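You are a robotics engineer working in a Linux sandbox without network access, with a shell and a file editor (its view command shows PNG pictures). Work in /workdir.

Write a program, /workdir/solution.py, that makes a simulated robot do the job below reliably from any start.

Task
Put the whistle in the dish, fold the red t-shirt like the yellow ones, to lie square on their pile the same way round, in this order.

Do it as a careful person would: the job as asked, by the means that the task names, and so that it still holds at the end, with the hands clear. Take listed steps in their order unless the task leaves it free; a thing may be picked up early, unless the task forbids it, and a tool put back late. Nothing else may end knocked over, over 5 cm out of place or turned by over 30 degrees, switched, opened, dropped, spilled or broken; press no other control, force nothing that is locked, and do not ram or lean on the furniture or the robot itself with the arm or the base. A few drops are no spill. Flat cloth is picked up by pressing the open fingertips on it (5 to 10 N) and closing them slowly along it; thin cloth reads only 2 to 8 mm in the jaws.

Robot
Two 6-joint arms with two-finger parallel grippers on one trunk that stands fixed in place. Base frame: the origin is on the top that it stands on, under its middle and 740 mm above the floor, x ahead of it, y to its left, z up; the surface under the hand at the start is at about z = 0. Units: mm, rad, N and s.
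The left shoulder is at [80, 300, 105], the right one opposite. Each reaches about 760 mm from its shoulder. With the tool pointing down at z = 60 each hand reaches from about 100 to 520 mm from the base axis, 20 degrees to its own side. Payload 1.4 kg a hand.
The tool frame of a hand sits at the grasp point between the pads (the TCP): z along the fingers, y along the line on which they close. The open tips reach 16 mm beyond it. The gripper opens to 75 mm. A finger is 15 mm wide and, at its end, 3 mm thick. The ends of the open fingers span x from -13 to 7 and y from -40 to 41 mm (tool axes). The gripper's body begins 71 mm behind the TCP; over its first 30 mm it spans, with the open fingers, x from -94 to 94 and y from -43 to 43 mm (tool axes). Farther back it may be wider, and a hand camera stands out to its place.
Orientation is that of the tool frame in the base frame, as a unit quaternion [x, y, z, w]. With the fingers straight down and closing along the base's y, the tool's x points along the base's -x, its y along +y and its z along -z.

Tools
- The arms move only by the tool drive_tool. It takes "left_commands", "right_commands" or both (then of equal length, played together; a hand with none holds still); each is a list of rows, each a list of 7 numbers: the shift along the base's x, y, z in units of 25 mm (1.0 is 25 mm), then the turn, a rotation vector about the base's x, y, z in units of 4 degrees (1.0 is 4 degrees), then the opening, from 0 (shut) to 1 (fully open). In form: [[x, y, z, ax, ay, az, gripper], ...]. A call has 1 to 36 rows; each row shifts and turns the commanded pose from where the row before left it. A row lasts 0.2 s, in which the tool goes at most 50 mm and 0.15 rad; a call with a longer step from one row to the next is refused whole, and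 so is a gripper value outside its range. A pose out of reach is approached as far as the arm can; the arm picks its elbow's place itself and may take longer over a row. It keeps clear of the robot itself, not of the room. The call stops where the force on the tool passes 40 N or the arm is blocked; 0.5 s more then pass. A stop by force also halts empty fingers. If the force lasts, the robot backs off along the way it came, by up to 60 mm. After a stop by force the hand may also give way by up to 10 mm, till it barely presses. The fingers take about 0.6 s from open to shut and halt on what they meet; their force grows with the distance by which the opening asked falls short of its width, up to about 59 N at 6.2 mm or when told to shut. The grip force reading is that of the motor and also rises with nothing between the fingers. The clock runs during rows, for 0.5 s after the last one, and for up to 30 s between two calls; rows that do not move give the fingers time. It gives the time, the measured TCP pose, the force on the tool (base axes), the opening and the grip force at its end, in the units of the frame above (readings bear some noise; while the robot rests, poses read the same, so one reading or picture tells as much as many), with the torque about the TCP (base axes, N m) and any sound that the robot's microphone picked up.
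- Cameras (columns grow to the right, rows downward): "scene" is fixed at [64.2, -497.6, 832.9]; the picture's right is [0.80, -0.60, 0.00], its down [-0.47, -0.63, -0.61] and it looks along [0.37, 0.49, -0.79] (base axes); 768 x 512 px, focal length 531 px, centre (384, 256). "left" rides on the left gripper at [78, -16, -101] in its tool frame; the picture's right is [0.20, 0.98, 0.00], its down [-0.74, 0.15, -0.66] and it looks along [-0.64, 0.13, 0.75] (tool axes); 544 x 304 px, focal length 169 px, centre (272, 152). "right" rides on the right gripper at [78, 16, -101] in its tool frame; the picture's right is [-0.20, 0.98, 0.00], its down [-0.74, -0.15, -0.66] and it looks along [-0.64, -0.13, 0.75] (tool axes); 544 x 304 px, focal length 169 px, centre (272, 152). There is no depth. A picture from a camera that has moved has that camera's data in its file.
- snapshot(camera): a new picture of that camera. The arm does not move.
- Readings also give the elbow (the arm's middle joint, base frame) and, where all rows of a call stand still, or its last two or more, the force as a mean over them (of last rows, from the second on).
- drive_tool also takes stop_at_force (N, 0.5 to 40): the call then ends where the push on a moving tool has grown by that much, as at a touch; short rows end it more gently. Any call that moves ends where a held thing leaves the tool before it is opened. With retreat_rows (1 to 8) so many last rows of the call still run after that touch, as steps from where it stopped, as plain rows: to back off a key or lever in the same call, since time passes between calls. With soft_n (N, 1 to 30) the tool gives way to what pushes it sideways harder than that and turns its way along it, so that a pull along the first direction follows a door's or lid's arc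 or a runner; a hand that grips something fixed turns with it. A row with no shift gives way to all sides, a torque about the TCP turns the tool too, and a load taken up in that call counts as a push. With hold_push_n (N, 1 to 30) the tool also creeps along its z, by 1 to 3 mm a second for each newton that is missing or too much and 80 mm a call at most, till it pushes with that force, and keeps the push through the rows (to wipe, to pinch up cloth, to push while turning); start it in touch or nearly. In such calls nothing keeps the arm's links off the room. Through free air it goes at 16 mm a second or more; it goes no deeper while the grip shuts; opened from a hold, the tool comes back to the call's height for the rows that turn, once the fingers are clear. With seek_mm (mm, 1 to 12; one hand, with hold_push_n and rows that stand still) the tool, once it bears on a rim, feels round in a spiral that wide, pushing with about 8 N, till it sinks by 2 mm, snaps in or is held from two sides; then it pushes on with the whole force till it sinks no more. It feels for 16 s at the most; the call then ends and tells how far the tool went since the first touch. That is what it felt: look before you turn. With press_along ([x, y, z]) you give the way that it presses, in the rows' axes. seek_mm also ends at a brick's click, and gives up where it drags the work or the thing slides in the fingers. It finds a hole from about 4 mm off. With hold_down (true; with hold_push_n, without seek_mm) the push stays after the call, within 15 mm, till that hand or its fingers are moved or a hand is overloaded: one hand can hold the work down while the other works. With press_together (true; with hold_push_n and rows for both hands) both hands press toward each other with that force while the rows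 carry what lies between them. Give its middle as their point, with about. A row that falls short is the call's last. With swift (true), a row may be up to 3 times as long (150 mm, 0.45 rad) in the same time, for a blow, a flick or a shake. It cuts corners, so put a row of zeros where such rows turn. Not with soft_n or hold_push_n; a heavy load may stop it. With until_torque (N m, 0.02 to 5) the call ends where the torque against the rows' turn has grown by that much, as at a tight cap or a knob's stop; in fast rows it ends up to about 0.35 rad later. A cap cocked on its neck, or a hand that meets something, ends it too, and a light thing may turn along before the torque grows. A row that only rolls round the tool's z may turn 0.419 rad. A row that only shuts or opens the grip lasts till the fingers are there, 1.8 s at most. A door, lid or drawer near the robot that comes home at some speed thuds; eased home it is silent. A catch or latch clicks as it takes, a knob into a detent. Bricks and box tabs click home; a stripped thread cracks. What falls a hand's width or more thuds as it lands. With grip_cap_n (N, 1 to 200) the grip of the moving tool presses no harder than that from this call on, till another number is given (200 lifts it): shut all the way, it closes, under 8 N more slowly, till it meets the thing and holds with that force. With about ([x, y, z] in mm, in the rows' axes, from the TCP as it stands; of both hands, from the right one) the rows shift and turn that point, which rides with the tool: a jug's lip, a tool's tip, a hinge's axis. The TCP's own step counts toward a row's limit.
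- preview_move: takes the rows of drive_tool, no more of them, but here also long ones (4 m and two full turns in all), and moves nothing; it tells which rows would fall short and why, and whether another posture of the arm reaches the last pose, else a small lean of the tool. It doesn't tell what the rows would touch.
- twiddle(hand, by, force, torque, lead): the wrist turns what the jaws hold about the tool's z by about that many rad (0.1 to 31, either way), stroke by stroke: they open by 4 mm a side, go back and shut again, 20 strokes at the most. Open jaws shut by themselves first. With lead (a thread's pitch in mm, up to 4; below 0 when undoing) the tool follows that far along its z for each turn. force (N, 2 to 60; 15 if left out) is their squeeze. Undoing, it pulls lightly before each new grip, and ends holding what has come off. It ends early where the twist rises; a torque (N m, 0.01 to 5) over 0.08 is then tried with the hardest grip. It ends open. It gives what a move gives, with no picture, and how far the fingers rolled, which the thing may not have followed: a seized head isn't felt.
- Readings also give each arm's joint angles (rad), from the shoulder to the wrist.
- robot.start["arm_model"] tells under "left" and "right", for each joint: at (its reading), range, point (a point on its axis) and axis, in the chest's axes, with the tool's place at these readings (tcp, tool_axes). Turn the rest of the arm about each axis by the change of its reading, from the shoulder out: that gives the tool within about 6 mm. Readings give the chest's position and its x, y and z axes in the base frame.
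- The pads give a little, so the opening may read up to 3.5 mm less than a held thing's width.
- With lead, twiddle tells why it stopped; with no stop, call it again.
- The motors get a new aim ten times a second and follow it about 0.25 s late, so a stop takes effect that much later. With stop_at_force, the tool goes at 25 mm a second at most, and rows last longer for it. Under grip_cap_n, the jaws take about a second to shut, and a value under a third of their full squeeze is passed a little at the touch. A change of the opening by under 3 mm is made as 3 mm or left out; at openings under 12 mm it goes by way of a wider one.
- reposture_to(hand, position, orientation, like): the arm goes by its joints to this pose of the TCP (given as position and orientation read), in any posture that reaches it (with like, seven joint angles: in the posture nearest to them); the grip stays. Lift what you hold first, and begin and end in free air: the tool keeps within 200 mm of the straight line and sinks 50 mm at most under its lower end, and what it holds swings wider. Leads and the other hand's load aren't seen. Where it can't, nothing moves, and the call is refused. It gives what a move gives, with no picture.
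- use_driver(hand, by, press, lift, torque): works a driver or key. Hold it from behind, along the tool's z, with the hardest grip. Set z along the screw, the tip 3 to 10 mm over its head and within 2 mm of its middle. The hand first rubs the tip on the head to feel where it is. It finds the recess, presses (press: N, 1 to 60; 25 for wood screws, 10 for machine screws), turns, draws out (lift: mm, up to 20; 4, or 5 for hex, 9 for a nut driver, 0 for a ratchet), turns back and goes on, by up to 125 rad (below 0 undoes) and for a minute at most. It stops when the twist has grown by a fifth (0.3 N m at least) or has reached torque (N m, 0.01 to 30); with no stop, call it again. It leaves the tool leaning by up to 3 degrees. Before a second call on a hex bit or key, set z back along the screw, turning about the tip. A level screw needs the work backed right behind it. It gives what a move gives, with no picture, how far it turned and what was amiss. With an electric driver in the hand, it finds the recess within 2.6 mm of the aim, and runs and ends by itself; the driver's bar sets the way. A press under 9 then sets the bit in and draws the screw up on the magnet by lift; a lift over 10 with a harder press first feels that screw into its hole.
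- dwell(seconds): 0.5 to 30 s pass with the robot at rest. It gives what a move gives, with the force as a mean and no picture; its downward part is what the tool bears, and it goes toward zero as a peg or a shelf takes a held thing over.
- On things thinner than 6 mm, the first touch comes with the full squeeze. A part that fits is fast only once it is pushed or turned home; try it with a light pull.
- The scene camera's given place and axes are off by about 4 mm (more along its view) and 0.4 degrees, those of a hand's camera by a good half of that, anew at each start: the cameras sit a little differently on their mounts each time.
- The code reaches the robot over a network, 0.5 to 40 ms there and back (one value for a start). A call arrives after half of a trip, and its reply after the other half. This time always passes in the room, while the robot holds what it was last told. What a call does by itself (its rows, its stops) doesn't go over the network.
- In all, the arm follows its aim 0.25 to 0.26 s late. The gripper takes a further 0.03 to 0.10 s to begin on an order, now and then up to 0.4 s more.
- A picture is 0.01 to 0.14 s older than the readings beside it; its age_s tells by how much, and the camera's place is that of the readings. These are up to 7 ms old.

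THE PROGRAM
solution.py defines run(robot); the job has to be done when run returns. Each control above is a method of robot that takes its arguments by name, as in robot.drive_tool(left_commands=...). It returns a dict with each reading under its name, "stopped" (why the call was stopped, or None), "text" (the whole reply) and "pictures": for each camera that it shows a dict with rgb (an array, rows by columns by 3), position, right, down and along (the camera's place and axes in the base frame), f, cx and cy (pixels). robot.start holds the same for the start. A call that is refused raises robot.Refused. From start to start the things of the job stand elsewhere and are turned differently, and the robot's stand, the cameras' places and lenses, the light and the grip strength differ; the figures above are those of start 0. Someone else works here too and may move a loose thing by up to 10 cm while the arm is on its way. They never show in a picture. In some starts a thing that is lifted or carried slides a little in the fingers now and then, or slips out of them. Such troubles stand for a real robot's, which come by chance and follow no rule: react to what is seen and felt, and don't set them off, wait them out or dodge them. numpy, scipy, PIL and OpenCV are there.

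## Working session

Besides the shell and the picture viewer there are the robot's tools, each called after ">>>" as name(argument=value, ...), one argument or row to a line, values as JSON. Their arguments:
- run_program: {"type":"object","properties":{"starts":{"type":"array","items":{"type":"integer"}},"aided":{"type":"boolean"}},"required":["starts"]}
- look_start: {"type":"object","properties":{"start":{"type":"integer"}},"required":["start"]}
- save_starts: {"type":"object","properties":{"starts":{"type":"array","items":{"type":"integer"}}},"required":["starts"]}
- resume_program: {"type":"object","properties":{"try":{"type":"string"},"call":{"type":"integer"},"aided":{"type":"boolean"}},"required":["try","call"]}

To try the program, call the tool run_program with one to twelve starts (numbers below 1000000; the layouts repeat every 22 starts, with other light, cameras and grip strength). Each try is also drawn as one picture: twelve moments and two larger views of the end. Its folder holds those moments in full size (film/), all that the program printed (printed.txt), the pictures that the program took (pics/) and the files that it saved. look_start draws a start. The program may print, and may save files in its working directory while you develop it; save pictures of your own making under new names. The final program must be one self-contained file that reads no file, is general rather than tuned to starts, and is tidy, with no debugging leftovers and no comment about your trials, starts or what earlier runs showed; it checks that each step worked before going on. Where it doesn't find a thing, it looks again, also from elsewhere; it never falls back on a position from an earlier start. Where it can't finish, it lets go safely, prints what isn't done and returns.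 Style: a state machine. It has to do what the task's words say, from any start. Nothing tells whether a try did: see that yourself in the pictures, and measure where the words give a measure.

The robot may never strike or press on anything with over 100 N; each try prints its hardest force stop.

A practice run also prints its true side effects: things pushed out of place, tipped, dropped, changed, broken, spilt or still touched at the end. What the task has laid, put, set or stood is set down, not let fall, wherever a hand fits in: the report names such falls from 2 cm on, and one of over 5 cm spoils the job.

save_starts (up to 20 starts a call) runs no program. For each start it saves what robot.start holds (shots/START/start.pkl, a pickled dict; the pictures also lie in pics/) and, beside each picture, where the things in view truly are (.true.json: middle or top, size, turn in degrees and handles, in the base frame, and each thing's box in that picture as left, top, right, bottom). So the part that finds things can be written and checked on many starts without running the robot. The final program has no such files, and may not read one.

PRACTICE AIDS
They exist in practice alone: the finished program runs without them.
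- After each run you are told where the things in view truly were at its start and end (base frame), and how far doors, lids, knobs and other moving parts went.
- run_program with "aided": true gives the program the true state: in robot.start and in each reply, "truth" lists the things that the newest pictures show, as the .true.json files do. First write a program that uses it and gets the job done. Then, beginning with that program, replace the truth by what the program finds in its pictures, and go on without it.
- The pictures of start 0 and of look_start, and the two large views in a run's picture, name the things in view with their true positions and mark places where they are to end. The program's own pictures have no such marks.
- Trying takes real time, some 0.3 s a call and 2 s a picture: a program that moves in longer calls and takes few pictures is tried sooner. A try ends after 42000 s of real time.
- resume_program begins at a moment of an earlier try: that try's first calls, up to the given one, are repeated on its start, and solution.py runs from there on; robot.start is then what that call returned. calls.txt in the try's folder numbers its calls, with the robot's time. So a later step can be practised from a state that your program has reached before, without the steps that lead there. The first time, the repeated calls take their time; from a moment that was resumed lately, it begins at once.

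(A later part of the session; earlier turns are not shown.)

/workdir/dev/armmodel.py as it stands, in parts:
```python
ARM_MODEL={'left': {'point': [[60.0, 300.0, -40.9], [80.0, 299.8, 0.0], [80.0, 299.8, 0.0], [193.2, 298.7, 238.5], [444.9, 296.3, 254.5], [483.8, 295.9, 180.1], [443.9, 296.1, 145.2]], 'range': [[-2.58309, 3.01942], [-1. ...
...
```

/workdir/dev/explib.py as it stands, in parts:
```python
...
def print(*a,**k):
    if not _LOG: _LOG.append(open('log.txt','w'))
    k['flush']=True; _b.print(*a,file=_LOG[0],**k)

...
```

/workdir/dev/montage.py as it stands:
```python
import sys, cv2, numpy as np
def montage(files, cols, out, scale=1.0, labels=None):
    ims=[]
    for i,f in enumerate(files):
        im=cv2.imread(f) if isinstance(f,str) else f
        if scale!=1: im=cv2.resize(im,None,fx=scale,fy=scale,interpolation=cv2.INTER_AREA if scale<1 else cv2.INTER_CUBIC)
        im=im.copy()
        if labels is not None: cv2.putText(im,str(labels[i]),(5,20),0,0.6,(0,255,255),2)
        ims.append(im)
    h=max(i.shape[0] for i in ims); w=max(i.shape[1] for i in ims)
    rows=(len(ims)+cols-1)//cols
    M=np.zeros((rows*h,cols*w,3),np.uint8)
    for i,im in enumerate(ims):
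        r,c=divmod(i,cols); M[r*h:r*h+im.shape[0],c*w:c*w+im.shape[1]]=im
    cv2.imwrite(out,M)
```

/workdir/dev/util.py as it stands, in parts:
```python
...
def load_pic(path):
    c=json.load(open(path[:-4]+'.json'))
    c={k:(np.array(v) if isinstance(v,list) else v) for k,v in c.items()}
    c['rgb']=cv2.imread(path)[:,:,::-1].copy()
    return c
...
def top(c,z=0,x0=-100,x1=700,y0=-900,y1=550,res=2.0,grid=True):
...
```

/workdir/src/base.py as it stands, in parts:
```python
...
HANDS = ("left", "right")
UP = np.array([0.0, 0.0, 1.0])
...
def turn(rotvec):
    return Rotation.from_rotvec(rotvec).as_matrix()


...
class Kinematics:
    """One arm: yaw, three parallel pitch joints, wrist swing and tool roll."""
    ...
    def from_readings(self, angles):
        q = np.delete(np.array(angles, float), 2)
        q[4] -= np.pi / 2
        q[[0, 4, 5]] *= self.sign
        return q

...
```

```bash
cd /workdir && cat > /tmp/a.py <<'E'
import sys; sys.path.insert(0,'dev')
from util import *
ims=[]
for r in ['006_start4','006_start37','006_start39','006_start27']:
    fs=sorted(glob.glob(f'runs/{r}/pics/*_scene.png'))
    c=load_pic(fs[-1]); print(r,fs[-1],c['position'])
    ims.append(top(c,z=8,x0=60,x1=640,y0=-560,y1=80,res=1.0))
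montage(ims,2,'dev/m0.png')
E
python3 /tmp/a.py; for r in 4 37 39 27; do tail -1 runs/006_start$r/log.txt; done; cat shots/0/pics/000_scene.true.json | head -c 2500
```

```text
006_start4 runs/006_start4/pics/033_scene.png [1330.1 -183.9  886.8]
006_start37 runs/006_start37/pics/033_scene.png [ 815.1 -544.8  681.5]
006_start39 runs/006_start39/pics/032_scene.png [ 903.4 -517.2  632.6]
006_start27 runs/006_start27/pics/032_scene.png [1013.7 -206.8  721.2]
   snap ('scene', 'left', 'right') call 33 {'own_corners': [[182.0, -421.0, 21.0], [413.0, -406.0, 18.0], [545.0, -257.0, 1.0], [207.0, -232.0, 28.0]], 'neck': [381.0, -85.0, 2.0], 'lies_open': 0.79, 'top_z': 28.0}
   snap ('scene', 'left', 'right') call 33 {'own_corners': [[183.0, -392.0, 4.0], [408.0, -371.0, 2.0], [488.0, -181.0, 1.0], [237.0, -67.0, 14.0]], 'neck': [382.0, -44.0, 2.0], 'lies_open': 0.75, 'top_z': 37.0}
   snap ('scene', 'left', 'right') call 32 {'own_corners': [[227.0, -449.0, 16.0], [403.0, -494.0, 13.0], [510.0, -244.0, 1.0], [105.0, -174.0, 16.0]], 'neck': [343.0, -89.0, 2.0], 'lies_open': 0.81, 'top_z': 40.0}
   snap ('scene', 'left', 'right') call 32 {'own_corners': [[206.0, -309.0, 2.0], [246.0, -149.0, 20.0], [483.0, 77.0, 4.0], [564.0, -310.0, 2.0]], 'neck': [600.0, -109.0, -4.0], 'lies_open': 0.81, 'top_z': 34.0}
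{"time_s": 0.0, "things": [{"name": "whistle", "centre": [472.0, 152.0, 11.0], "size": [51.0, 18.0, 22.0], "yaw": 66.0, "tilt": 0, "foot_top_z": [0.0, 22.0], "box": [346, 197, 360, 221]}, {"name": "dish", "top": [505.0, 248.0, 4.0], "size": [88.0, 58.0], "yaw": -170.0}, {"name": "red t-shirt", "centre": [394.0, -366.0, 28.0], "corners": [[282.0, -382.0, 2.0], [452.0, -463.0, 11.0], [487.0, -339.0, 33.0], [372.0, -258.0, 9.0]], "top_z": 85.0, "own_corners": [[420.0, -312.0, 36.0], [419.0, -369.0, 1.0], [364.0, -412.0, 1.0], [396.0, -258.0, 15.0]], "lies_open": 0.2, "neck": [337.0, -343.0, 2.0], "box": [437, 367, 576, 488]}, {"name": "folded yellow t-shirt", "centre": [282.0, 242.0, 39.0], "size": [189.0, 229.0, 21.0], "yaw": 86.0, "tilt": 0, "foot_top_z": [29.0, 50.0], "box": [186, 170, 313, 263]}, {"name": "folded yellow t-shirt", "centre": [279.0, 248.0, 18.0], "size": [189.0, 229.0, 21.0], "yaw": 86.0, "tilt": 0, "foot_top_z": [6.0, 30.0], "box": [190, 220, 314, 269]}, {"name": "dish", "centre": [505.0, 248.0, 9.0], "size": [100.0, 70.0, 18.0], "yaw": -170.0, "tilt": 0, "foot_top_z": [0.0, 18.0], "box": [316, 158, 364, 195]}, {"name": "laundry board", "centre": [281.0, 244.0, 4.0], "size": [220.0, 270.0, 8.0], "yaw": 86.0, "tilt": 0, "foot_top_z": [0.0, 8.0], "box": [168, 169, 334, 293]}]}
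```

View /workdir/dev/m0.png

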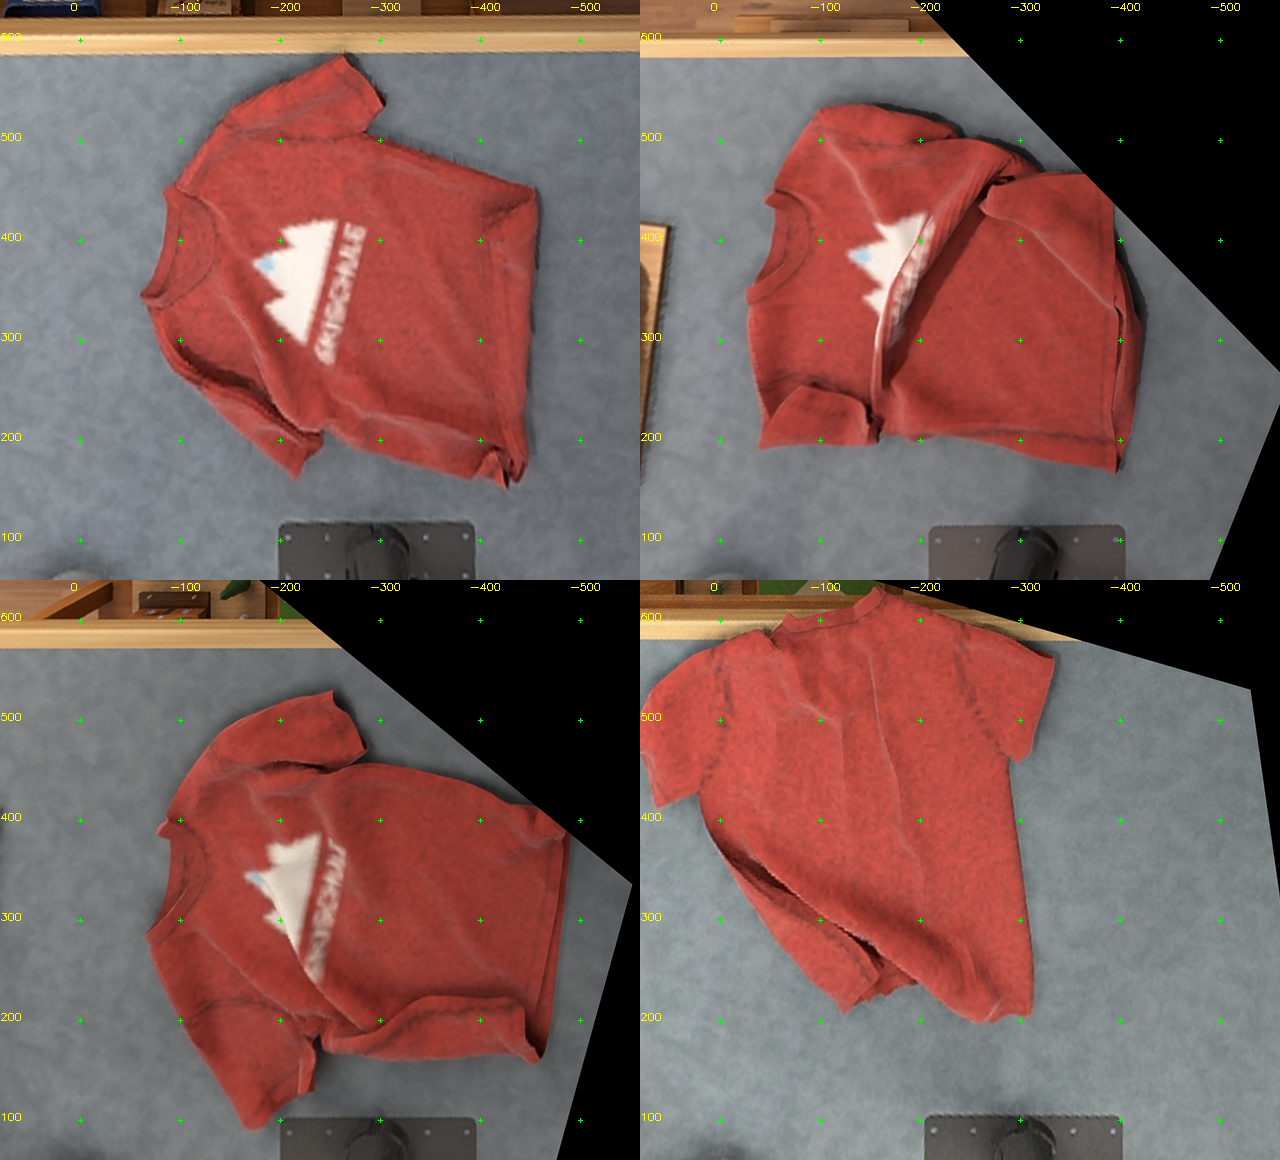

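```bash
cd /workdir && python3 - <<'E'
import json
for n in ('004','005','012','045'):
    s=json.load(open(f'runs/007_start3/state_{n}.json'))
    print(n,[ (t['name'],t.get('box')) for t in s['truth']])
print(s.keys())
print(open('runs/007_start3/pics/003_left.json').read())
E
grep -n "snap" runs/007_start3/log.txt | cut -c1-60 | head -8; cat dev/armmodel.py | cut -c1-600
```

```text
004 [('whistle', None), ('dish', None), ('red t-shirt', None), ('folded yellow t-shirt', None), ('dish', None), ('folded yellow t-shirt', None), ('laundry board', None)]
005 [('whistle', None), ('dish', None), ('red t-shirt', None), ('folded yellow t-shirt', None), ('dish', None), ('folded yellow t-shirt', None), ('laundry board', None)]
012 [('whistle', None), ('dish', None), ('red t-shirt', None)]
045 [('whistle', None), ('dish', None), ('red t-shirt', None), ('dish', None), ('folded yellow t-shirt', None), ('folded yellow t-shirt', None), ('laundry board', None)]
dict_keys(['stopped', 'time', 'left_position', 'left_orientation', 'left_force', 'left_ft_torque', 'left_gripper_width', 'left_grip_force', 'left_joint angles', 'left_elbow', 'right_position', 'right_orientation', 'right_force', 'right_ft_torque', 'right_gripper_width', 'right_grip_force', 'right_joint angles', 'right_elbow', "right joints allow a turn about the tool's z of", 'chest position', 'chest axes', 'truth'])
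{"position": [273.7, 284.2, 327.4], "right": [-0.1568, 0.9798, -0.1244], "down": [0.201, 0.1549, 0.9672], "along": [0.9669, 0.1267, -0.2213], "f": 169.1, "cx": 272.0, "cy": 152.0, "age_s": 0.032}
22:   snap ('scene', 'left', 'right') call 4 {'own_corners':
24:   snap ('scene',) call 6 {'own_corners': [[312.0, -408.0
26:   snap ('left', 'right') call 9 {'own_corners': [[312.0,
28:   snap ('left', 'right') call 12 {'own_corners': [[312.0
30:   snap ('left', 'right') call 15 {'own_corners': [[312.0
32:   snap ('left', 'right') call 18 {'own_corners': [[312.0
34:   snap ('left', 'right') call 21 {'own_corners': [[312.0
37:   snap ('left', 'right') call 25 {'own_corners': [[312.0
ARM_MODEL={'left': {'point': [[60.0, 300.0, -40.9], [80.0, 299.8, 0.0], [80.0, 299.8, 0.0], [193.2, 298.7, 238.5], [444.9, 296.3, 254.5], [483.8, 295.9, 180.1], [443.9, 296.1, 145.2]], 'range': [[-2.58309, 3.01942], [-1.53589, 2.05949], [0.0, 0.0], [0.03491, 3.05433], [-1.53589, 1.53589], [0.03491, 3.10669], [-2.05949, 2.05949]]}, 'right': {'point': [[60.0, -300.0, -40.9], [80.0, -299.8, 0.0], [80.0, -299.8, 0.0], [197.0, -298.5, 236.7], [448.8, -295.9, 251.9], [485.9, -295.5, 176.7], [445.3, -295.7, 142.7]], 'range': [[-2.58309, 3.01942], [-1.53589, 2.05949], [0.0, 0.0], [0.03491, 3.05433], [
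LAYOUTS={(394, -366): 0, (316, -334): 1, (371, -285): 2, (318, -468): 3, (401, -391): 4, (437, -344): 5, (355, -298): 6, (384, -338): 7, (363, -368): 8, (304, -411): 9, (339, -436): 10, (372, -365): 11, (373, -298): 12, (383, -329): 13, (352, -320): 14, (409, -349): 15, (303, -384): 16, (416, -367): 17, (360, -314): 18, (407, -368): 19, (366, -228): 20, (359, -272): 21}
```

```bash
cd /workdir && python3 - <<'E'
import sys; sys.path.insert(0,'dev')
from util import *
fs=sorted(glob.glob('runs/007_start3/pics/*_left.png')+glob.glob('runs/007_start3/pics/*_right.png'))
fs=fs[2:26]
montage(fs,4,'dev/m0.png',0.7,[os.path.basename(f)[:-4] for f in fs])
E
```

```text
(no output)
```

View /workdir/dev/m0.png

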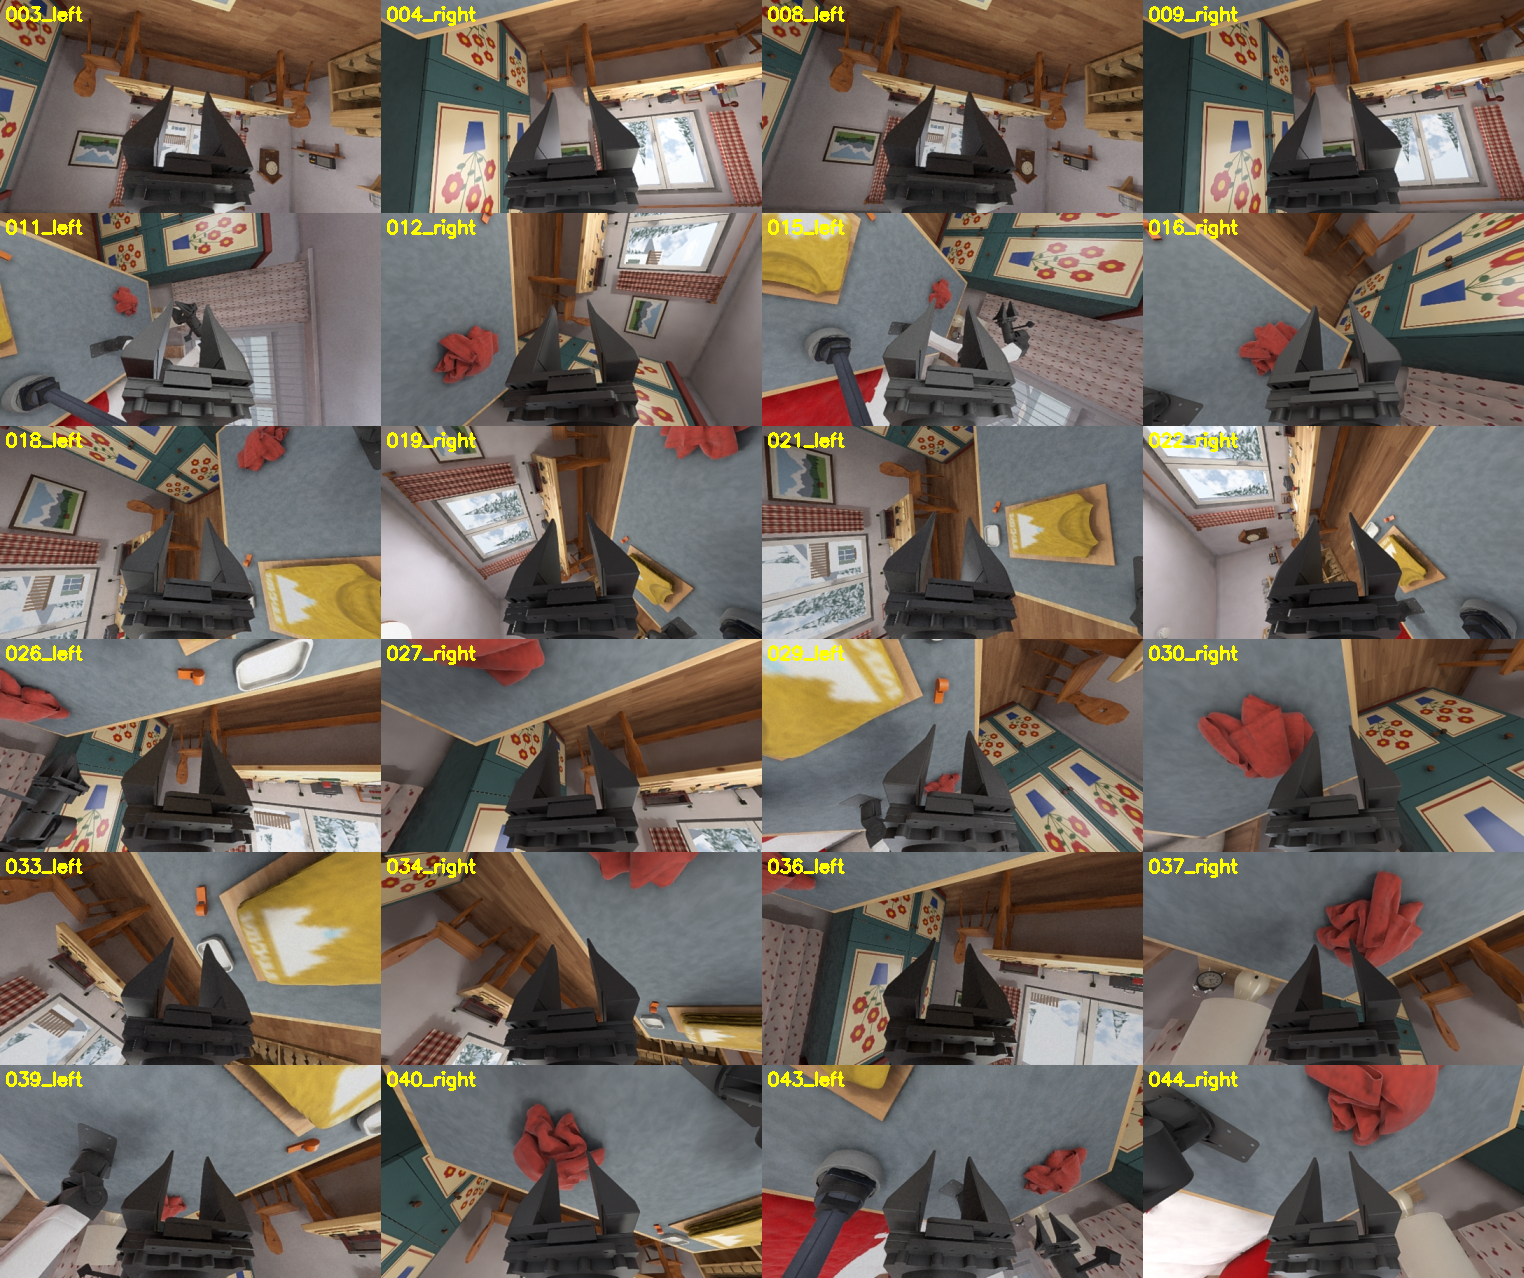

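```bash
cd /workdir && python3 -c "
import cv2,scipy,numpy; print(cv2.__version__,scipy.__version__,numpy.__version__, hasattr(cv2,'SIFT_create'))"
cat > dev/ba.py <<'E'
import sys; sys.path.insert(0,'/workdir/dev'); sys.path.insert(0,'/workdir/src')
from util import *
from base import *
from armmodel import ARM_MODEL
KIN={h:Kinematics(h,ARM_MODEL[h]) for h in HANDS}
def load(run):
    pics=sorted(glob.glob(f'runs/{run}/pics/*.png'))[3:]
    states=sorted(glob.glob(f'runs/{run}/state_*.json'))
    out=[]
    for f,s in zip(pics,states):
        c=load_pic(f); c['cam']=f[:-4].split('_')[-1]; c['state']=json.load(open(s)); c['name']=os.path.basename(f)[:-4]
        c['R']=np.stack([c['right'],c['down'],c['along']],1)
        if c['cam']!='scene':
            h=c['cam']; c['q']=KIN[h].from_readings(c['state'][h+'_joint angles'])
            c['tp']=np.array(c['state'][h+'_position']); c['tR']=Rotation.from_quat(c['state'][h+'_orientation']).as_matrix()
        out.append(c)
    return out
sift=cv2.SIFT_create(1500,contrastThreshold=0.02)
def feats(c):
    g=cv2.cvtColor(c['rgb'],cv2.COLOR_RGB2GRAY); H,W=g.shape
    mask=np.full(g.shape,255,'u1')
    if c['cam']!='scene':
        cv2.fillPoly(mask,[np.array([[150,304],[165,200],[215,100],[330,100],[385,200],[395,304]])],0)
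    F=260 if c['cam']!='scene' else 400
    u,v=np.meshgrid(np.arange(-320,320.),np.arange(-220,220.))
    def ray(u,v):
        a,b=u/(2*F),v/(2*F); d=1-a*a-b*b
        return 2*a/d,2*b/d
    x,y=ray(u,v); mx=(c['cx']+c['f']*x-.5).astype('f4'); my=(c['cy']+c['f']*y-.5).astype('f4')
    im=cv2.remap(g,mx,my,cv2.INTER_CUBIC,borderMode=cv2.BORDER_REPLICATE); m=cv2.erode(cv2.remap(mask,mx,my,cv2.INTER_NEAREST),np.ones((7,7)))
    k,d=sift.detectAndCompute(im,m)
    p=np.array([x.pt for x in k])-[320,220]
    x,y=ray(*p.T); r=np.stack([x,y,1+0*x],1); r/=np.linalg.norm(r,axis=1)[:,None]
    d=np.sqrt(d/d.sum(1,keepdims=True))
    c['rays']=r; c['desc']=d.astype('f4')
def match(a,b):
    S=a['desc']@b['desc'].T
    j=S.argmax(1); i=np.arange(len(j)); best=S[i,j]; ok=S.argmax(0)[j]==i
    S[i,j]=-1; sec=S.max(1)
    ok&=np.sqrt(np.maximum(2-2*best,0))<0.75*np.sqrt(2-2*sec)
    return i[ok],j[ok]
if __name__=='__main__':
    for run in sys.argv[1:]:
        C=load(run); C=[c for c in C if c['cam']!='scene' or c['name']=='006_scene']
        for c in C: feats(c)
        M=[]
        for a in range(len(C)):
            for b in range(a):
                i,j=match(C[a],C[b])
                if len(i)>=12: M.append((a,b,i,j))
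        print(run,len(C),len(M),sum(len(m[2]) for m in M))
        for c in C: del c['rgb'],c['desc']
        pickle.dump((C,M),open(f'/tmp/ba_{run}.pkl','wb'))
E
time python3 dev/ba.py 007_start3 007_start8 007_start9 007_start26
```

```text
4.12.0 1.16.1 2.3.5 True
007_start3 39 262 9816
007_start8 39 196 7369
007_start9 39 238 9041
007_start26 39 161 5228
real	0m22.484s
user	0m19.027s
sys	0m4.202s
```

```bash
cd /workdir && cat > dev/ba2.py <<'E'
from ba import *
from scipy.sparse import lil_matrix
np.set_printoptions(precision=1,suppress=True,linewidth=160)
def epi(P,R,A,B,ra,rb):
    wa=np.einsum('nij,nj->ni',R[A],ra); wb=np.einsum('nij,nj->ni',R[B],rb); t=P[B]-P[A]
    na=np.cross(t,wa); nb=np.cross(t,wb)
    e=np.einsum('ni,ni->n',na,wb)/np.sqrt((na**2).sum(1)+(nb**2).sum(1)+9)
    return e
def solve(C,M,poses,n,prior,scales=(.05,.02,.008,.004,.003)):
    A=np.concatenate([[a]*len(i) for a,b,i,j in M]); B=np.concatenate([[b]*len(i) for a,b,i,j in M])
    ra=np.concatenate([C[a]['rays'][i] for a,b,i,j in M]); rb=np.concatenate([C[b]['rays'][j] for a,b,i,j in M])
    x=np.zeros(n)
    for s in scales:
        for it in range(3):
            P,R=poses(x); e=epi(P,R,A,B,ra,rb)
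            J=np.zeros((len(e),n),'f4')
            for k in range(n):
                d=x.copy(); d[k]+=1e-3; P1,R1=poses(d)
                ch=np.nonzero((np.abs(P1-P).sum(1)+np.abs(R1-R).sum((1,2)))>0)[0]
                m=np.isin(A,ch)|np.isin(B,ch)
                J[m,k]=(epi(P1,R1,A[m],B[m],ra[m],rb[m])-e[m])/1e-3
            w=1/(1+(e/s)**2)**2/s**2
            H=(J*w[:,None]).T@J+np.eye(n); x=x-np.linalg.solve(H,J.T@(w*e)+x)
    P,R=poses(x); e=epi(P,R,A,B,ra,rb)
    cnt=np.bincount(np.r_[A,B],np.r_[np.abs(e)<.004,np.abs(e)<.004],len(C))
    return x,np.mean(np.abs(e)<.004),np.median(np.abs(e)),cnt,np.linalg.inv(H)
if __name__=='__main__':
  for run in sys.argv[1:]:
    C,M=pickle.load(open(f'/tmp/ba_{run}.pkl','rb'))
    P0=np.array([c['position'] for c in C]); R0=np.array([c['R'] for c in C]); T0=np.array([c.get('tp',c['position']) for c in C])
    sig=np.array([[4,4,4,.007,.007,.007] if c['cam']=='scene' else [7,7,7,.05,.05,.05] for c in C])
    def poses(x):
        d=x.reshape(-1,6)*sig; D=Rotation.from_rotvec(d[:,3:]).as_matrix()
        return T0+d[:,:3]+np.einsum('nij,nj->ni',D,P0-T0), D@R0
    x,inl,med,cnt,cov=solve(C,M,poses,6*len(C),None)
    print(run,'inliers',inl,med)
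    d=x.reshape(-1,6)*sig
    for h in ('scene','left','right'):
      for c,dd,k in zip(C,d,cnt):
        if c['cam']!=h: continue
        if h=='scene': print(c['name'],dd[:3],np.degrees(dd[3:]),k); continue
        az=turn(-c['q'][0]*UP)
        print(f"{c['name']:10s}",np.degrees(c['q']).round(),'dp',az@dd[:3],'rot(arm)',np.degrees(az@dd[3:]),'rot(tool)',np.degrees(c['tR'].T@dd[3:]),int(k))
    pickle.dump(poses(x),open(f'/tmp/poses_{run}.pkl','wb'))
E
time python3 dev/ba2.py 007_start3 2>&1 | cut -c1-170
```

```text
007_start3 inliers 0.7183170334148329 0.0008708358066588287
006_scene [ 6.5  2.2 -1.9] [ 0.2 -0.4 -0.6] 55.0
003_left   [-0.  0. 69. 74.  0.  0.] dp [ 3.9 -1.9  5.4] rot(arm) [ 0.6 -2.2  1.3] rot(tool) [-1.2 -2.2 -0.6] 710
008_left   [ 2. -0. 69. 74.  2.  1.] dp [2.9 6.6 5.1] rot(arm) [-0.4 -2.2  2.7] rot(tool) [-1.4 -2.2 -2.3] 646
011_left   [-81. -20.  52.  69. -28. 112.] dp [-3.1  7.2  5.1] rot(arm) [-2.2 -3.3  1.4] rot(tool) [-1.3  1.6 -3.7] 498
015_left   [-69. -12.  64.  79. -18.  92.] dp [-0.1 -2.8 15.6] rot(arm) [-0.7 -3.1  0.9] rot(tool) [-2.6  0.3 -2.1] 558
018_left   [ -31.   -2.   73.   48.   32. -101.] dp [-0.2  1.8  3.4] rot(arm) [-0.6 -1.3  0.9] rot(tool) [ 1.7 -0.2 -0.1] 782
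021_left   [-17. -11.  62.  80.  29. -86.] dp [3.4 5.2 6.7] rot(arm) [-0.2 -1.7  0.9] rot(tool) [ 1.8 -0.7  0.2] 800
026_left   [-36.  19.  75.  60.   0.   0.] dp [ 2.3 -2.3  1.8] rot(arm) [ 0.5 -2.   1. ] rot(tool) [-0.9 -2.  -0.7] 458
029_left   [-43.  13.  89.  54.  -2.  74.] dp [1.  1.3 5.1] rot(arm) [ 0.6 -2.1  1.2] rot(tool) [-2.2  0.4 -0.9] 667
033_left   [-30.  13.  89.  53.   3. -73.] dp [ 2.  -0.3  1.5] rot(arm) [ 0.7 -2.   0.9] rot(tool) [ 1.6 -1.5 -0.4] 302
036_left   [-40.  31.  72.  32.   1.  -0.] dp [-1.2 -3.5  2.7] rot(arm) [-0.2 -1.7  1.4] rot(tool) [-0.9 -1.7 -1.1] 622
039_left   [-68.  25.  73.  73.   0.   1.] dp [ 4.1 -2.3 -0.4] rot(arm) [ 0.8 -2.2  0.8] rot(tool) [-0.9 -2.2 -0.6] 65
043_left   [-75.  17.  85.  69.  -1.  73.] dp [ 1.6 -5.4  1.5] rot(arm) [ 0.9 -2.4  0.9] rot(tool) [-2.6  0.3 -0.8] 124
090_left   [-40.  46.  56.  48.   0.   0.] dp [-1.7 -6.3  1.2] rot(arm) [ 0.4 -1.7  1. ] rot(tool) [-0.8 -1.7 -0.6] 382
093_left   [-40.  48.  64.  38.   0.   0.] dp [-3.6 -4.4  0.4] rot(arm) [ 0.4 -1.7  0.9] rot(tool) [-0.8 -1.7 -0.6] 197
099_left   [-72.  35.  72.  73.  -1.  -0.] dp [ 1.8 -3.8 -0.7] rot(arm) [ 1.1 -2.3  0.3] rot(tool) [-1.  -2.3 -0.3] 134
103_left   [-72.  36.  80.  62.  -1.  -0.] dp [ 0.9 -3.6 -8.7] rot(arm) [ 1.5 -2.3  0.3] rot(tool) [-1.5 -2.3 -0.3] 63
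109_left   [-54.  48.  51.  72.  -0.  -0.] dp [-0.6 -3.9 -2.8] rot(arm) [ 1.3 -2.   0.8] rot(tool) [-1.4 -2.  -0.6] 190
113_left   [-54.  48.  61.  62.  -0.  -0.] dp [-1.  -5.3  0.4] rot(arm) [ 1.1 -1.9  0.7] rot(tool) [-1.2 -1.9 -0.5] 164
004_right  [-1. -0. 69. 75. -0.  0.] dp [ 2.6 -1.1  0.1] rot(arm) [-1.3 -1.5  0.7] rot(tool) [ 0.6 -1.5 -1.3] 998
009_right  [-2.  0. 67. 75. -2. -1.] dp [ 1.2  1.6 -3.1] rot(arm) [-0.9 -1.7 -0.8] rot(tool) [ 1.2 -1.7  0. ] 951
012_right  [ -8. -29.  71.  81. -31.  70.] dp [-0.8  6.1  3.3] rot(arm) [-1.8 -3.1 -0.3] rot(tool) [-1.4 -1.9 -2.8] 408
016_right  [-50.   4.  56.  82. -47.  92.] dp [ 1.5 -4.6 -4.7] rot(arm) [-1.5 -2.2  0.1] rot(tool) [-0.8 -1.1 -2.3] 154
019_right  [  -8.  -39.   84.   77.   -5. -100.] dp [-3.1  3.8  6.2] rot(arm) [-1.6 -2.5 -0.2] rot(tool) [ 2.2  1.5 -1.4] 418
022_right  [ 45. -17.  63.  80.  27. -93.] dp [ 4.3 -6.5 -2.8] rot(arm) [ 0.8 -0.9 -1.7] rot(tool) [-0.   0.9  1.8] 414
027_right  [-14.  26.  65.  75.   0.   1.] dp [-2.3  5.6 -8.8] rot(arm) [-1.2 -1.4  1.3] rot(tool) [ 0.8 -1.4 -1.5] 265
030_right  [-21.  18.  80.  68.  -1.  73.] dp [ 1.7 -3.  -3.8] rot(arm) [-0.9 -0.9  1.5] rot(tool) [-0.7 -0.7 -1.7] 597
034_right  [ -8.  18.  80.  67.   1. -73.] dp [-2.8  2.7 -6.1] rot(arm) [-0.9 -1.5  0.9] rot(tool) [ 1.7  0.2 -1.1] 296
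037_right  [-43.  -5. 108.  72.   0.  -1.] dp [ 4.5 -0.1 -1.4] rot(arm) [-1.2 -0.9  1.7] rot(tool) [ 1.  -0.9 -1.8] 64
040_right  [-32. -13. 115.  73.   1. -68.] dp [ 2.9 -7.1 -3.3] rot(arm) [-0.8 -1.4  1.4] rot(tool) [ 1.6  0.1 -1.5] 141
044_right  [-54. -14. 115.  73.  -1.  68.] dp [-0.6 -1.  -1.1] rot(arm) [-1.3 -0.8  1.3] rot(tool) [-0.3 -1.4 -1.4] 41
048_right  [21. 46. 52. 82. -0. -0.] dp [ 1.   5.  -7.4] rot(arm) [-0.6 -1.8  1.7] rot(tool) [ 0.6 -1.8 -1.7] 642
052_right  [21. 46. 63. 70. -0. -0.] dp [ 1.1  6.3 -6.3] rot(arm) [-0.5 -1.8  1.7] rot(tool) [ 0.5 -1.8 -1.7] 530
058_right  [-54.  -6. 125.  61.  -0.   0.] dp [ 2.3 -4.7 -4.3] rot(arm) [-1.1 -1.1  1.5] rot(tool) [ 1.1 -1.1 -1.5] 122
062_right  [-54.  -3. 133.  51.  -0.  -0.] dp [ 1.6 -4.8  0.8] rot(arm) [-0.4 -1.   1.4] rot(tool) [ 0.4 -1.  -1.4] 35
068_right  [ 56.   4. 113.  63.   0.   0.] dp [2.  0.6 0.1] rot(arm) [-0.6  0.2  0.5] rot(tool) [ 0.6  0.2 -0.5] 22
072_right  [ 56.   9. 120.  51.   0.   0.] dp [-2.  -0.4  0.1] rot(arm) [-0.2 -0.5  0.4] rot(tool) [ 0.2 -0.5 -0.4] 17
078_right  [31. 29. 82. 44.  0.  0.] dp [1.1 3.3 1.1] rot(arm) [-1.  -1.6  1.1] rot(tool) [ 0.4 -1.6 -1.5] 401
082_right  [31. 32. 90. 33.  0.  0.] dp [-1.3  2.5  3.6] rot(arm) [-1.  -1.6  1.2] rot(tool) [ 0.4 -1.6 -1.5] 169
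real	0m2.079s
user	0m3.499s
sys	0m0.161s
```

```bash
cd /workdir && python3 dev/ba2.py 007_start8 007_start9 007_start26 2>&1 | awk '{ if ($NF+0>150 || /inliers/ || /scene/) print }' | sed 's/rot(tool).*\]//' | cut -c1-130
```

```text
007_start8 inliers 0.7207219432758855 0.0007687185946453174
006_scene [1.  0.2 0.7] [ 0.1 -0.1 -0.3] 33.0
003_left   [ 0. -1. 70. 75.  1.  0.] dp [-0.2 -7.1  3.4] rot(arm) [ 1.  -0.2 -0.4]  790
008_left   [-1. -1. 70. 74. -0. -1.] dp [-1.4 -2.4  4.2] rot(arm) [ 0.8 -0.2 -0.6]  784
011_left   [-82. -20.  52.  68. -28. 112.] dp [0.1 1.2 5. ] rot(arm) [1.  0.4 0.6]  361
015_left   [-68. -12.  63.  79. -17.  93.] dp [ 0.  -4.9  3.4] rot(arm) [ 1.6  0.  -0.3]  415
018_left   [ -31.   -3.   73.   49.   32. -101.] dp [ 2.5 -1.2  1.2] rot(arm) [ 1.2 -0.7 -0. ]  683
021_left   [-17. -12.  64.  80.  29. -86.] dp [1.8 1.1 3.2] rot(arm) [ 1.  -0.9 -0.3]  687
026_left   [-36.  21.  75.  58.   0.  -0.] dp [ 2.1 -4.5 -0.7] rot(arm) [ 1.4 -0.1 -0.8]  183
029_left   [-43.  14.  89.  54.  -2.  73.] dp [-0.1  1.8 -1. ] rot(arm) [ 1.4 -0.  -0.6]  523
033_left   [-30.  13.  89.  54.   2. -74.] dp [ 2.4 -0.7  1.5] rot(arm) [ 1.4 -0.2 -0.9]  218
036_left   [-40.  32.  71.  32.   0.  -0.] dp [ 0.  -2.7 -2.4] rot(arm) [ 1.4  0.1 -0.2]  292
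090_left   [-40.  46.  56.  48.  -0.  -0.] dp [-1.6 -2.9 -3.7] rot(arm) [ 1.2  0.  -0.7]  192
004_right  [-0.  0. 69. 75. -1.  0.] dp [ 2.6  3.7 -1.8] rot(arm) [-2.9  0.2  0.6]  685
009_right  [-0.  0. 69. 73. -0. -0.] dp [-0.6  3.4  0.6] rot(arm) [-2.8  0.1  0.5]  731
012_right  [ -9. -29.  70.  82. -32.  70.] dp [0.8 0.2 1.1] rot(arm) [-2.5 -1.4 -0.9]  331
019_right  [  -7.  -39.   84.   77.   -4. -100.] dp [-4.8 -0.9  2.6] rot(arm) [-2.4 -0.7 -0.9]  324
022_right  [ 47. -17.  64.  80.  30. -91.] dp [3.5 2.2 3.3] rot(arm) [-2.7  1.  -0.4]  375
030_right  [-21.  18.  80.  68.  -1.  73.] dp [2.4 0.2 2.2] rot(arm) [-2.3  0.7  1.6]  433
034_right  [ -8.  18.  80.  68.   2. -73.] dp [-1.1  2.3 -1.7] rot(arm) [-2.5  0.3  1.2]  205
048_right  [21. 45. 53. 81.  0.  1.] dp [ 3.7  2.2 -2.9] rot(arm) [-2.5  0.2  2.2]  466
052_right  [21. 45. 65. 69.  0.  0.] dp [ 3.4  3.3 -2.3] rot(arm) [-2.5  0.2  2.1]  311
078_right  [32. 28. 83. 45.  0.  0.] dp [ 1.6 -0.1 -1.7] rot(arm) [-2.8  0.5  1. ]  440
082_right  [32. 31. 91. 34.  0.  0.] dp [ 1.2 -1.4 -0.6] rot(arm) [-2.8  0.5  0.9]  201
007_start9 inliers 0.7234819157172879 0.0008872584028906499
006_scene [0.7 0.7 0.1] [ 0.1 -0.1 -0.3] 8.0
003_left   [ 0.  0. 68. 75.  1.  0.] dp [-2.   6.2 10. ] rot(arm) [ 1. -4.  0.]  895
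008_left   [ 1. -1. 69. 75.  1.  1.] dp [2.  7.5 8.3] rot(arm) [-0.5 -3.9  2.2]  778
011_left   [-82. -19.  50.  69. -28. 112.] dp [-15.6   0.9   7.7] rot(arm) [ 0.6 -4.6  1.1]  504
015_left   [-70. -11.  62.  80. -19.  91.] dp [-5.8 -8.9 14.7] rot(arm) [ 1.8 -5.2  0.2]  605
018_left   [ -30.   -3.   73.   48.   32. -101.] dp [-9.2 -0.5 10. ] rot(arm) [ 0.6 -4.9  0.5]  745
021_left   [-18. -12.  64.  79.  28. -87.] dp [-5.2  4.1  9. ] rot(arm) [ 0.5 -4.9  0.2]  833
026_left   [-36.  19.  76.  58.   0.   0.] dp [ 1.5 -5.1  5.6] rot(arm) [ 1.9 -4.4 -0.2]  407
029_left   [-43.  14.  89.  53.  -2.  73.] dp [ 4.1 -4.   3.4] rot(arm) [ 1.9 -4.9 -0. ]  691
033_left   [-30.  13.  89.  53.   3. -74.] dp [ 4.6 -5.2  3.4] rot(arm) [ 1.6 -4.5 -0.7]  281
036_left   [-40.  32.  71.  32.   0.  -0.] dp [ 0.3 -6.6  7.3] rot(arm) [ 1.5 -4.1  0.5]  655
090_left   [-40.  49.  52.  50.  -0.   0.] dp [ 2.3 -6.1  6.2] rot(arm) [ 1.9 -4.2 -0.1]  342
093_left   [-40.  50.  61.  40.  -0.   0.] dp [ 1.9 -5.3  6.2] rot(arm) [ 2.  -4.1 -0.3]  206
109_left   [-54.  49.  48.  74.   0.  -0.] dp [ 1.9 -5.9  2.8] rot(arm) [ 2.5 -4.3 -1. ]  207
004_right  [ 1. -1. 69. 74.  0.  1.] dp [  6.6   3.6 -10.9] rot(arm) [-0.4  4.9 -0.1]  777
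009_right  [ 1. -1. 70. 73.  2.  2.] dp [ 0.6  1.8 -8.2] rot(arm) [-0.4  4.9 -0.3]  795
012_right  [-11. -28.  69.  83. -33.  68.] dp [  6.7   6.3 -10.6] rot(arm) [-0.3  4.4 -0.1]  335
019_right  [  -7.  -39.   84.   77.   -4. -100.] dp [  1.1   4.7 -13.4] rot(arm) [ 0.   4.3 -0.4]  271
022_right  [ 47. -19.  66.  80.  30. -90.] dp [  4.4  -3.8 -11.8] rot(arm) [-1.   6.  -0.2]  299
027_right  [-14.  26.  66.  72.   0.  -1.] dp [-0.7  7.2 -1.4] rot(arm) [-0.1  4.7 -0.3]  153
030_right  [-21.  19.  79.  68.  -1.  73.] dp [-0.1  3.5 -7.2] rot(arm) [ 0.   4.6 -0.1]  498
034_right  [ -8.  18.  80.  68.   1. -73.] dp [-2.3  0.  -4.6] rot(arm) [ 0.1  4.8 -0.7]  153
048_right  [21. 47. 50. 82. -0.  0.] dp [-0.5  0.4 -4.8] rot(arm) [-0.6  5.4 -0.3]  583
052_right  [21. 48. 61. 71. -0.  1.] dp [ 1.2 -3.8 -1.8] rot(arm) [-0.6  5.2 -0.5]  448
078_right  [32. 30. 82. 44.  0. -1.] dp [  1.4 -10.  -10.8] rot(arm) [-0.9  5.8 -0.2]  394
082_right  [32. 31. 89. 35.  1. -1.] dp [  1.4 -10.8 -10.3] rot(arm) [-0.9  5.8 -0.3]  277
007_start26 inliers 0.7354628921193573 0.000754174264771386
006_scene [0.7 0.8 1.7] [0.1 0.3 0.3] 63.0
003_left   [-0. -0. 69. 75.  1. -0.] dp [-0.9  2.5 -0.9] rot(arm) [ 2.6  2.7 -1.8]  605
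008_left   [ 1. -1. 70. 74.  0. -0.] dp [-0.2 -0.6 -1.2] rot(arm) [ 2.5  2.7 -1.8]  618
011_left   [-83. -21.  52.  68. -29. 112.] dp [ 9.2 -1.  -9.1] rot(arm) [4.1 4.9 0.8]  235
015_left   [-69. -12.  63.  80. -17.  92.] dp [ 3.7  0.3 -3.6] rot(arm) [ 3.9  4.2 -1.2]  239
018_left   [ -31.   -3.   73.   48.   32. -101.] dp [  7.8   1.4 -10.7] rot(arm) [ 3.7  1.2 -0. ]  545
021_left   [-17. -11.  63.  80.  29. -86.] dp [ 2.4  0.6 -5.2] rot(arm) [ 3.3  1.1 -0.6]  457
029_left   [-43.  14.  89.  54.  -3.  74.] dp [-0.5  2.8 -3.7] rot(arm) [ 2.5  3.1 -2.1]  365
033_left   [-29.  13.  89.  53.   3. -73.] dp [-1.2  4.5 -1.4] rot(arm) [ 2.8  3.  -2.3]  166
090_left   [-40.  47.  55.  49.  -0.   0.] dp [ 0.2  3.6 -0.9] rot(arm) [ 3.   3.2 -2. ]  156
004_right  [ 0.  0. 69. 75. -0.  0.] dp [-3.1 -1.   5.3] rot(arm) [-2.1 -1.3 -0.3]  541
009_right  [-0. -1. 69. 74. -1. -0.] dp [-0.3  1.7  1.7] rot(arm) [-2.2 -1.4 -0.7]  557
012_right  [-10. -29.  70.  82. -32.  69.] dp [-1.1 -0.3  2.2] rot(arm) [-1.7 -2.  -1.8]  196
019_right  [  -8.  -39.   84.   77.   -5. -100.] dp [-5.9 -4.3  5.7] rot(arm) [-1.1 -1.7 -1.3]  209
022_right  [ 45. -17.  63.  80.  27. -92.] dp [-1.9 -0.8  7.9] rot(arm) [-2.1 -1.2 -1.5]  287
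030_right  [-21.  18.  79.  68.  -1.  73.] dp [0.1 0.3 3.1] rot(arm) [-2.6 -0.6  1.1]  313
034_right  [ -8.  18.  80.  68.   2. -73.] dp [ 0.  -0.2  0.9] rot(arm) [-2.2 -1.2  0.8]  156
048_right  [21. 46. 52. 82. -0.  0.] dp [-0.9  1.6  0.2] rot(arm) [-3.2 -1.7  1.6]  332
052_right  [21. 46. 63. 69. -0.  0.] dp [-1.4  2.6  1.6] rot(arm) [-3.2 -1.6  1.7]  222
078_right  [32. 29. 84. 43.  0.  1.] dp [-3.7  1.4  2.7] rot(arm) [-3.2 -1.5  0.5]  322
082_right  [32. 31. 91. 33.  0.  1.] dp [-3.4  0.5  4.4] rot(arm) [-3.1 -1.5  0.4]  165
```

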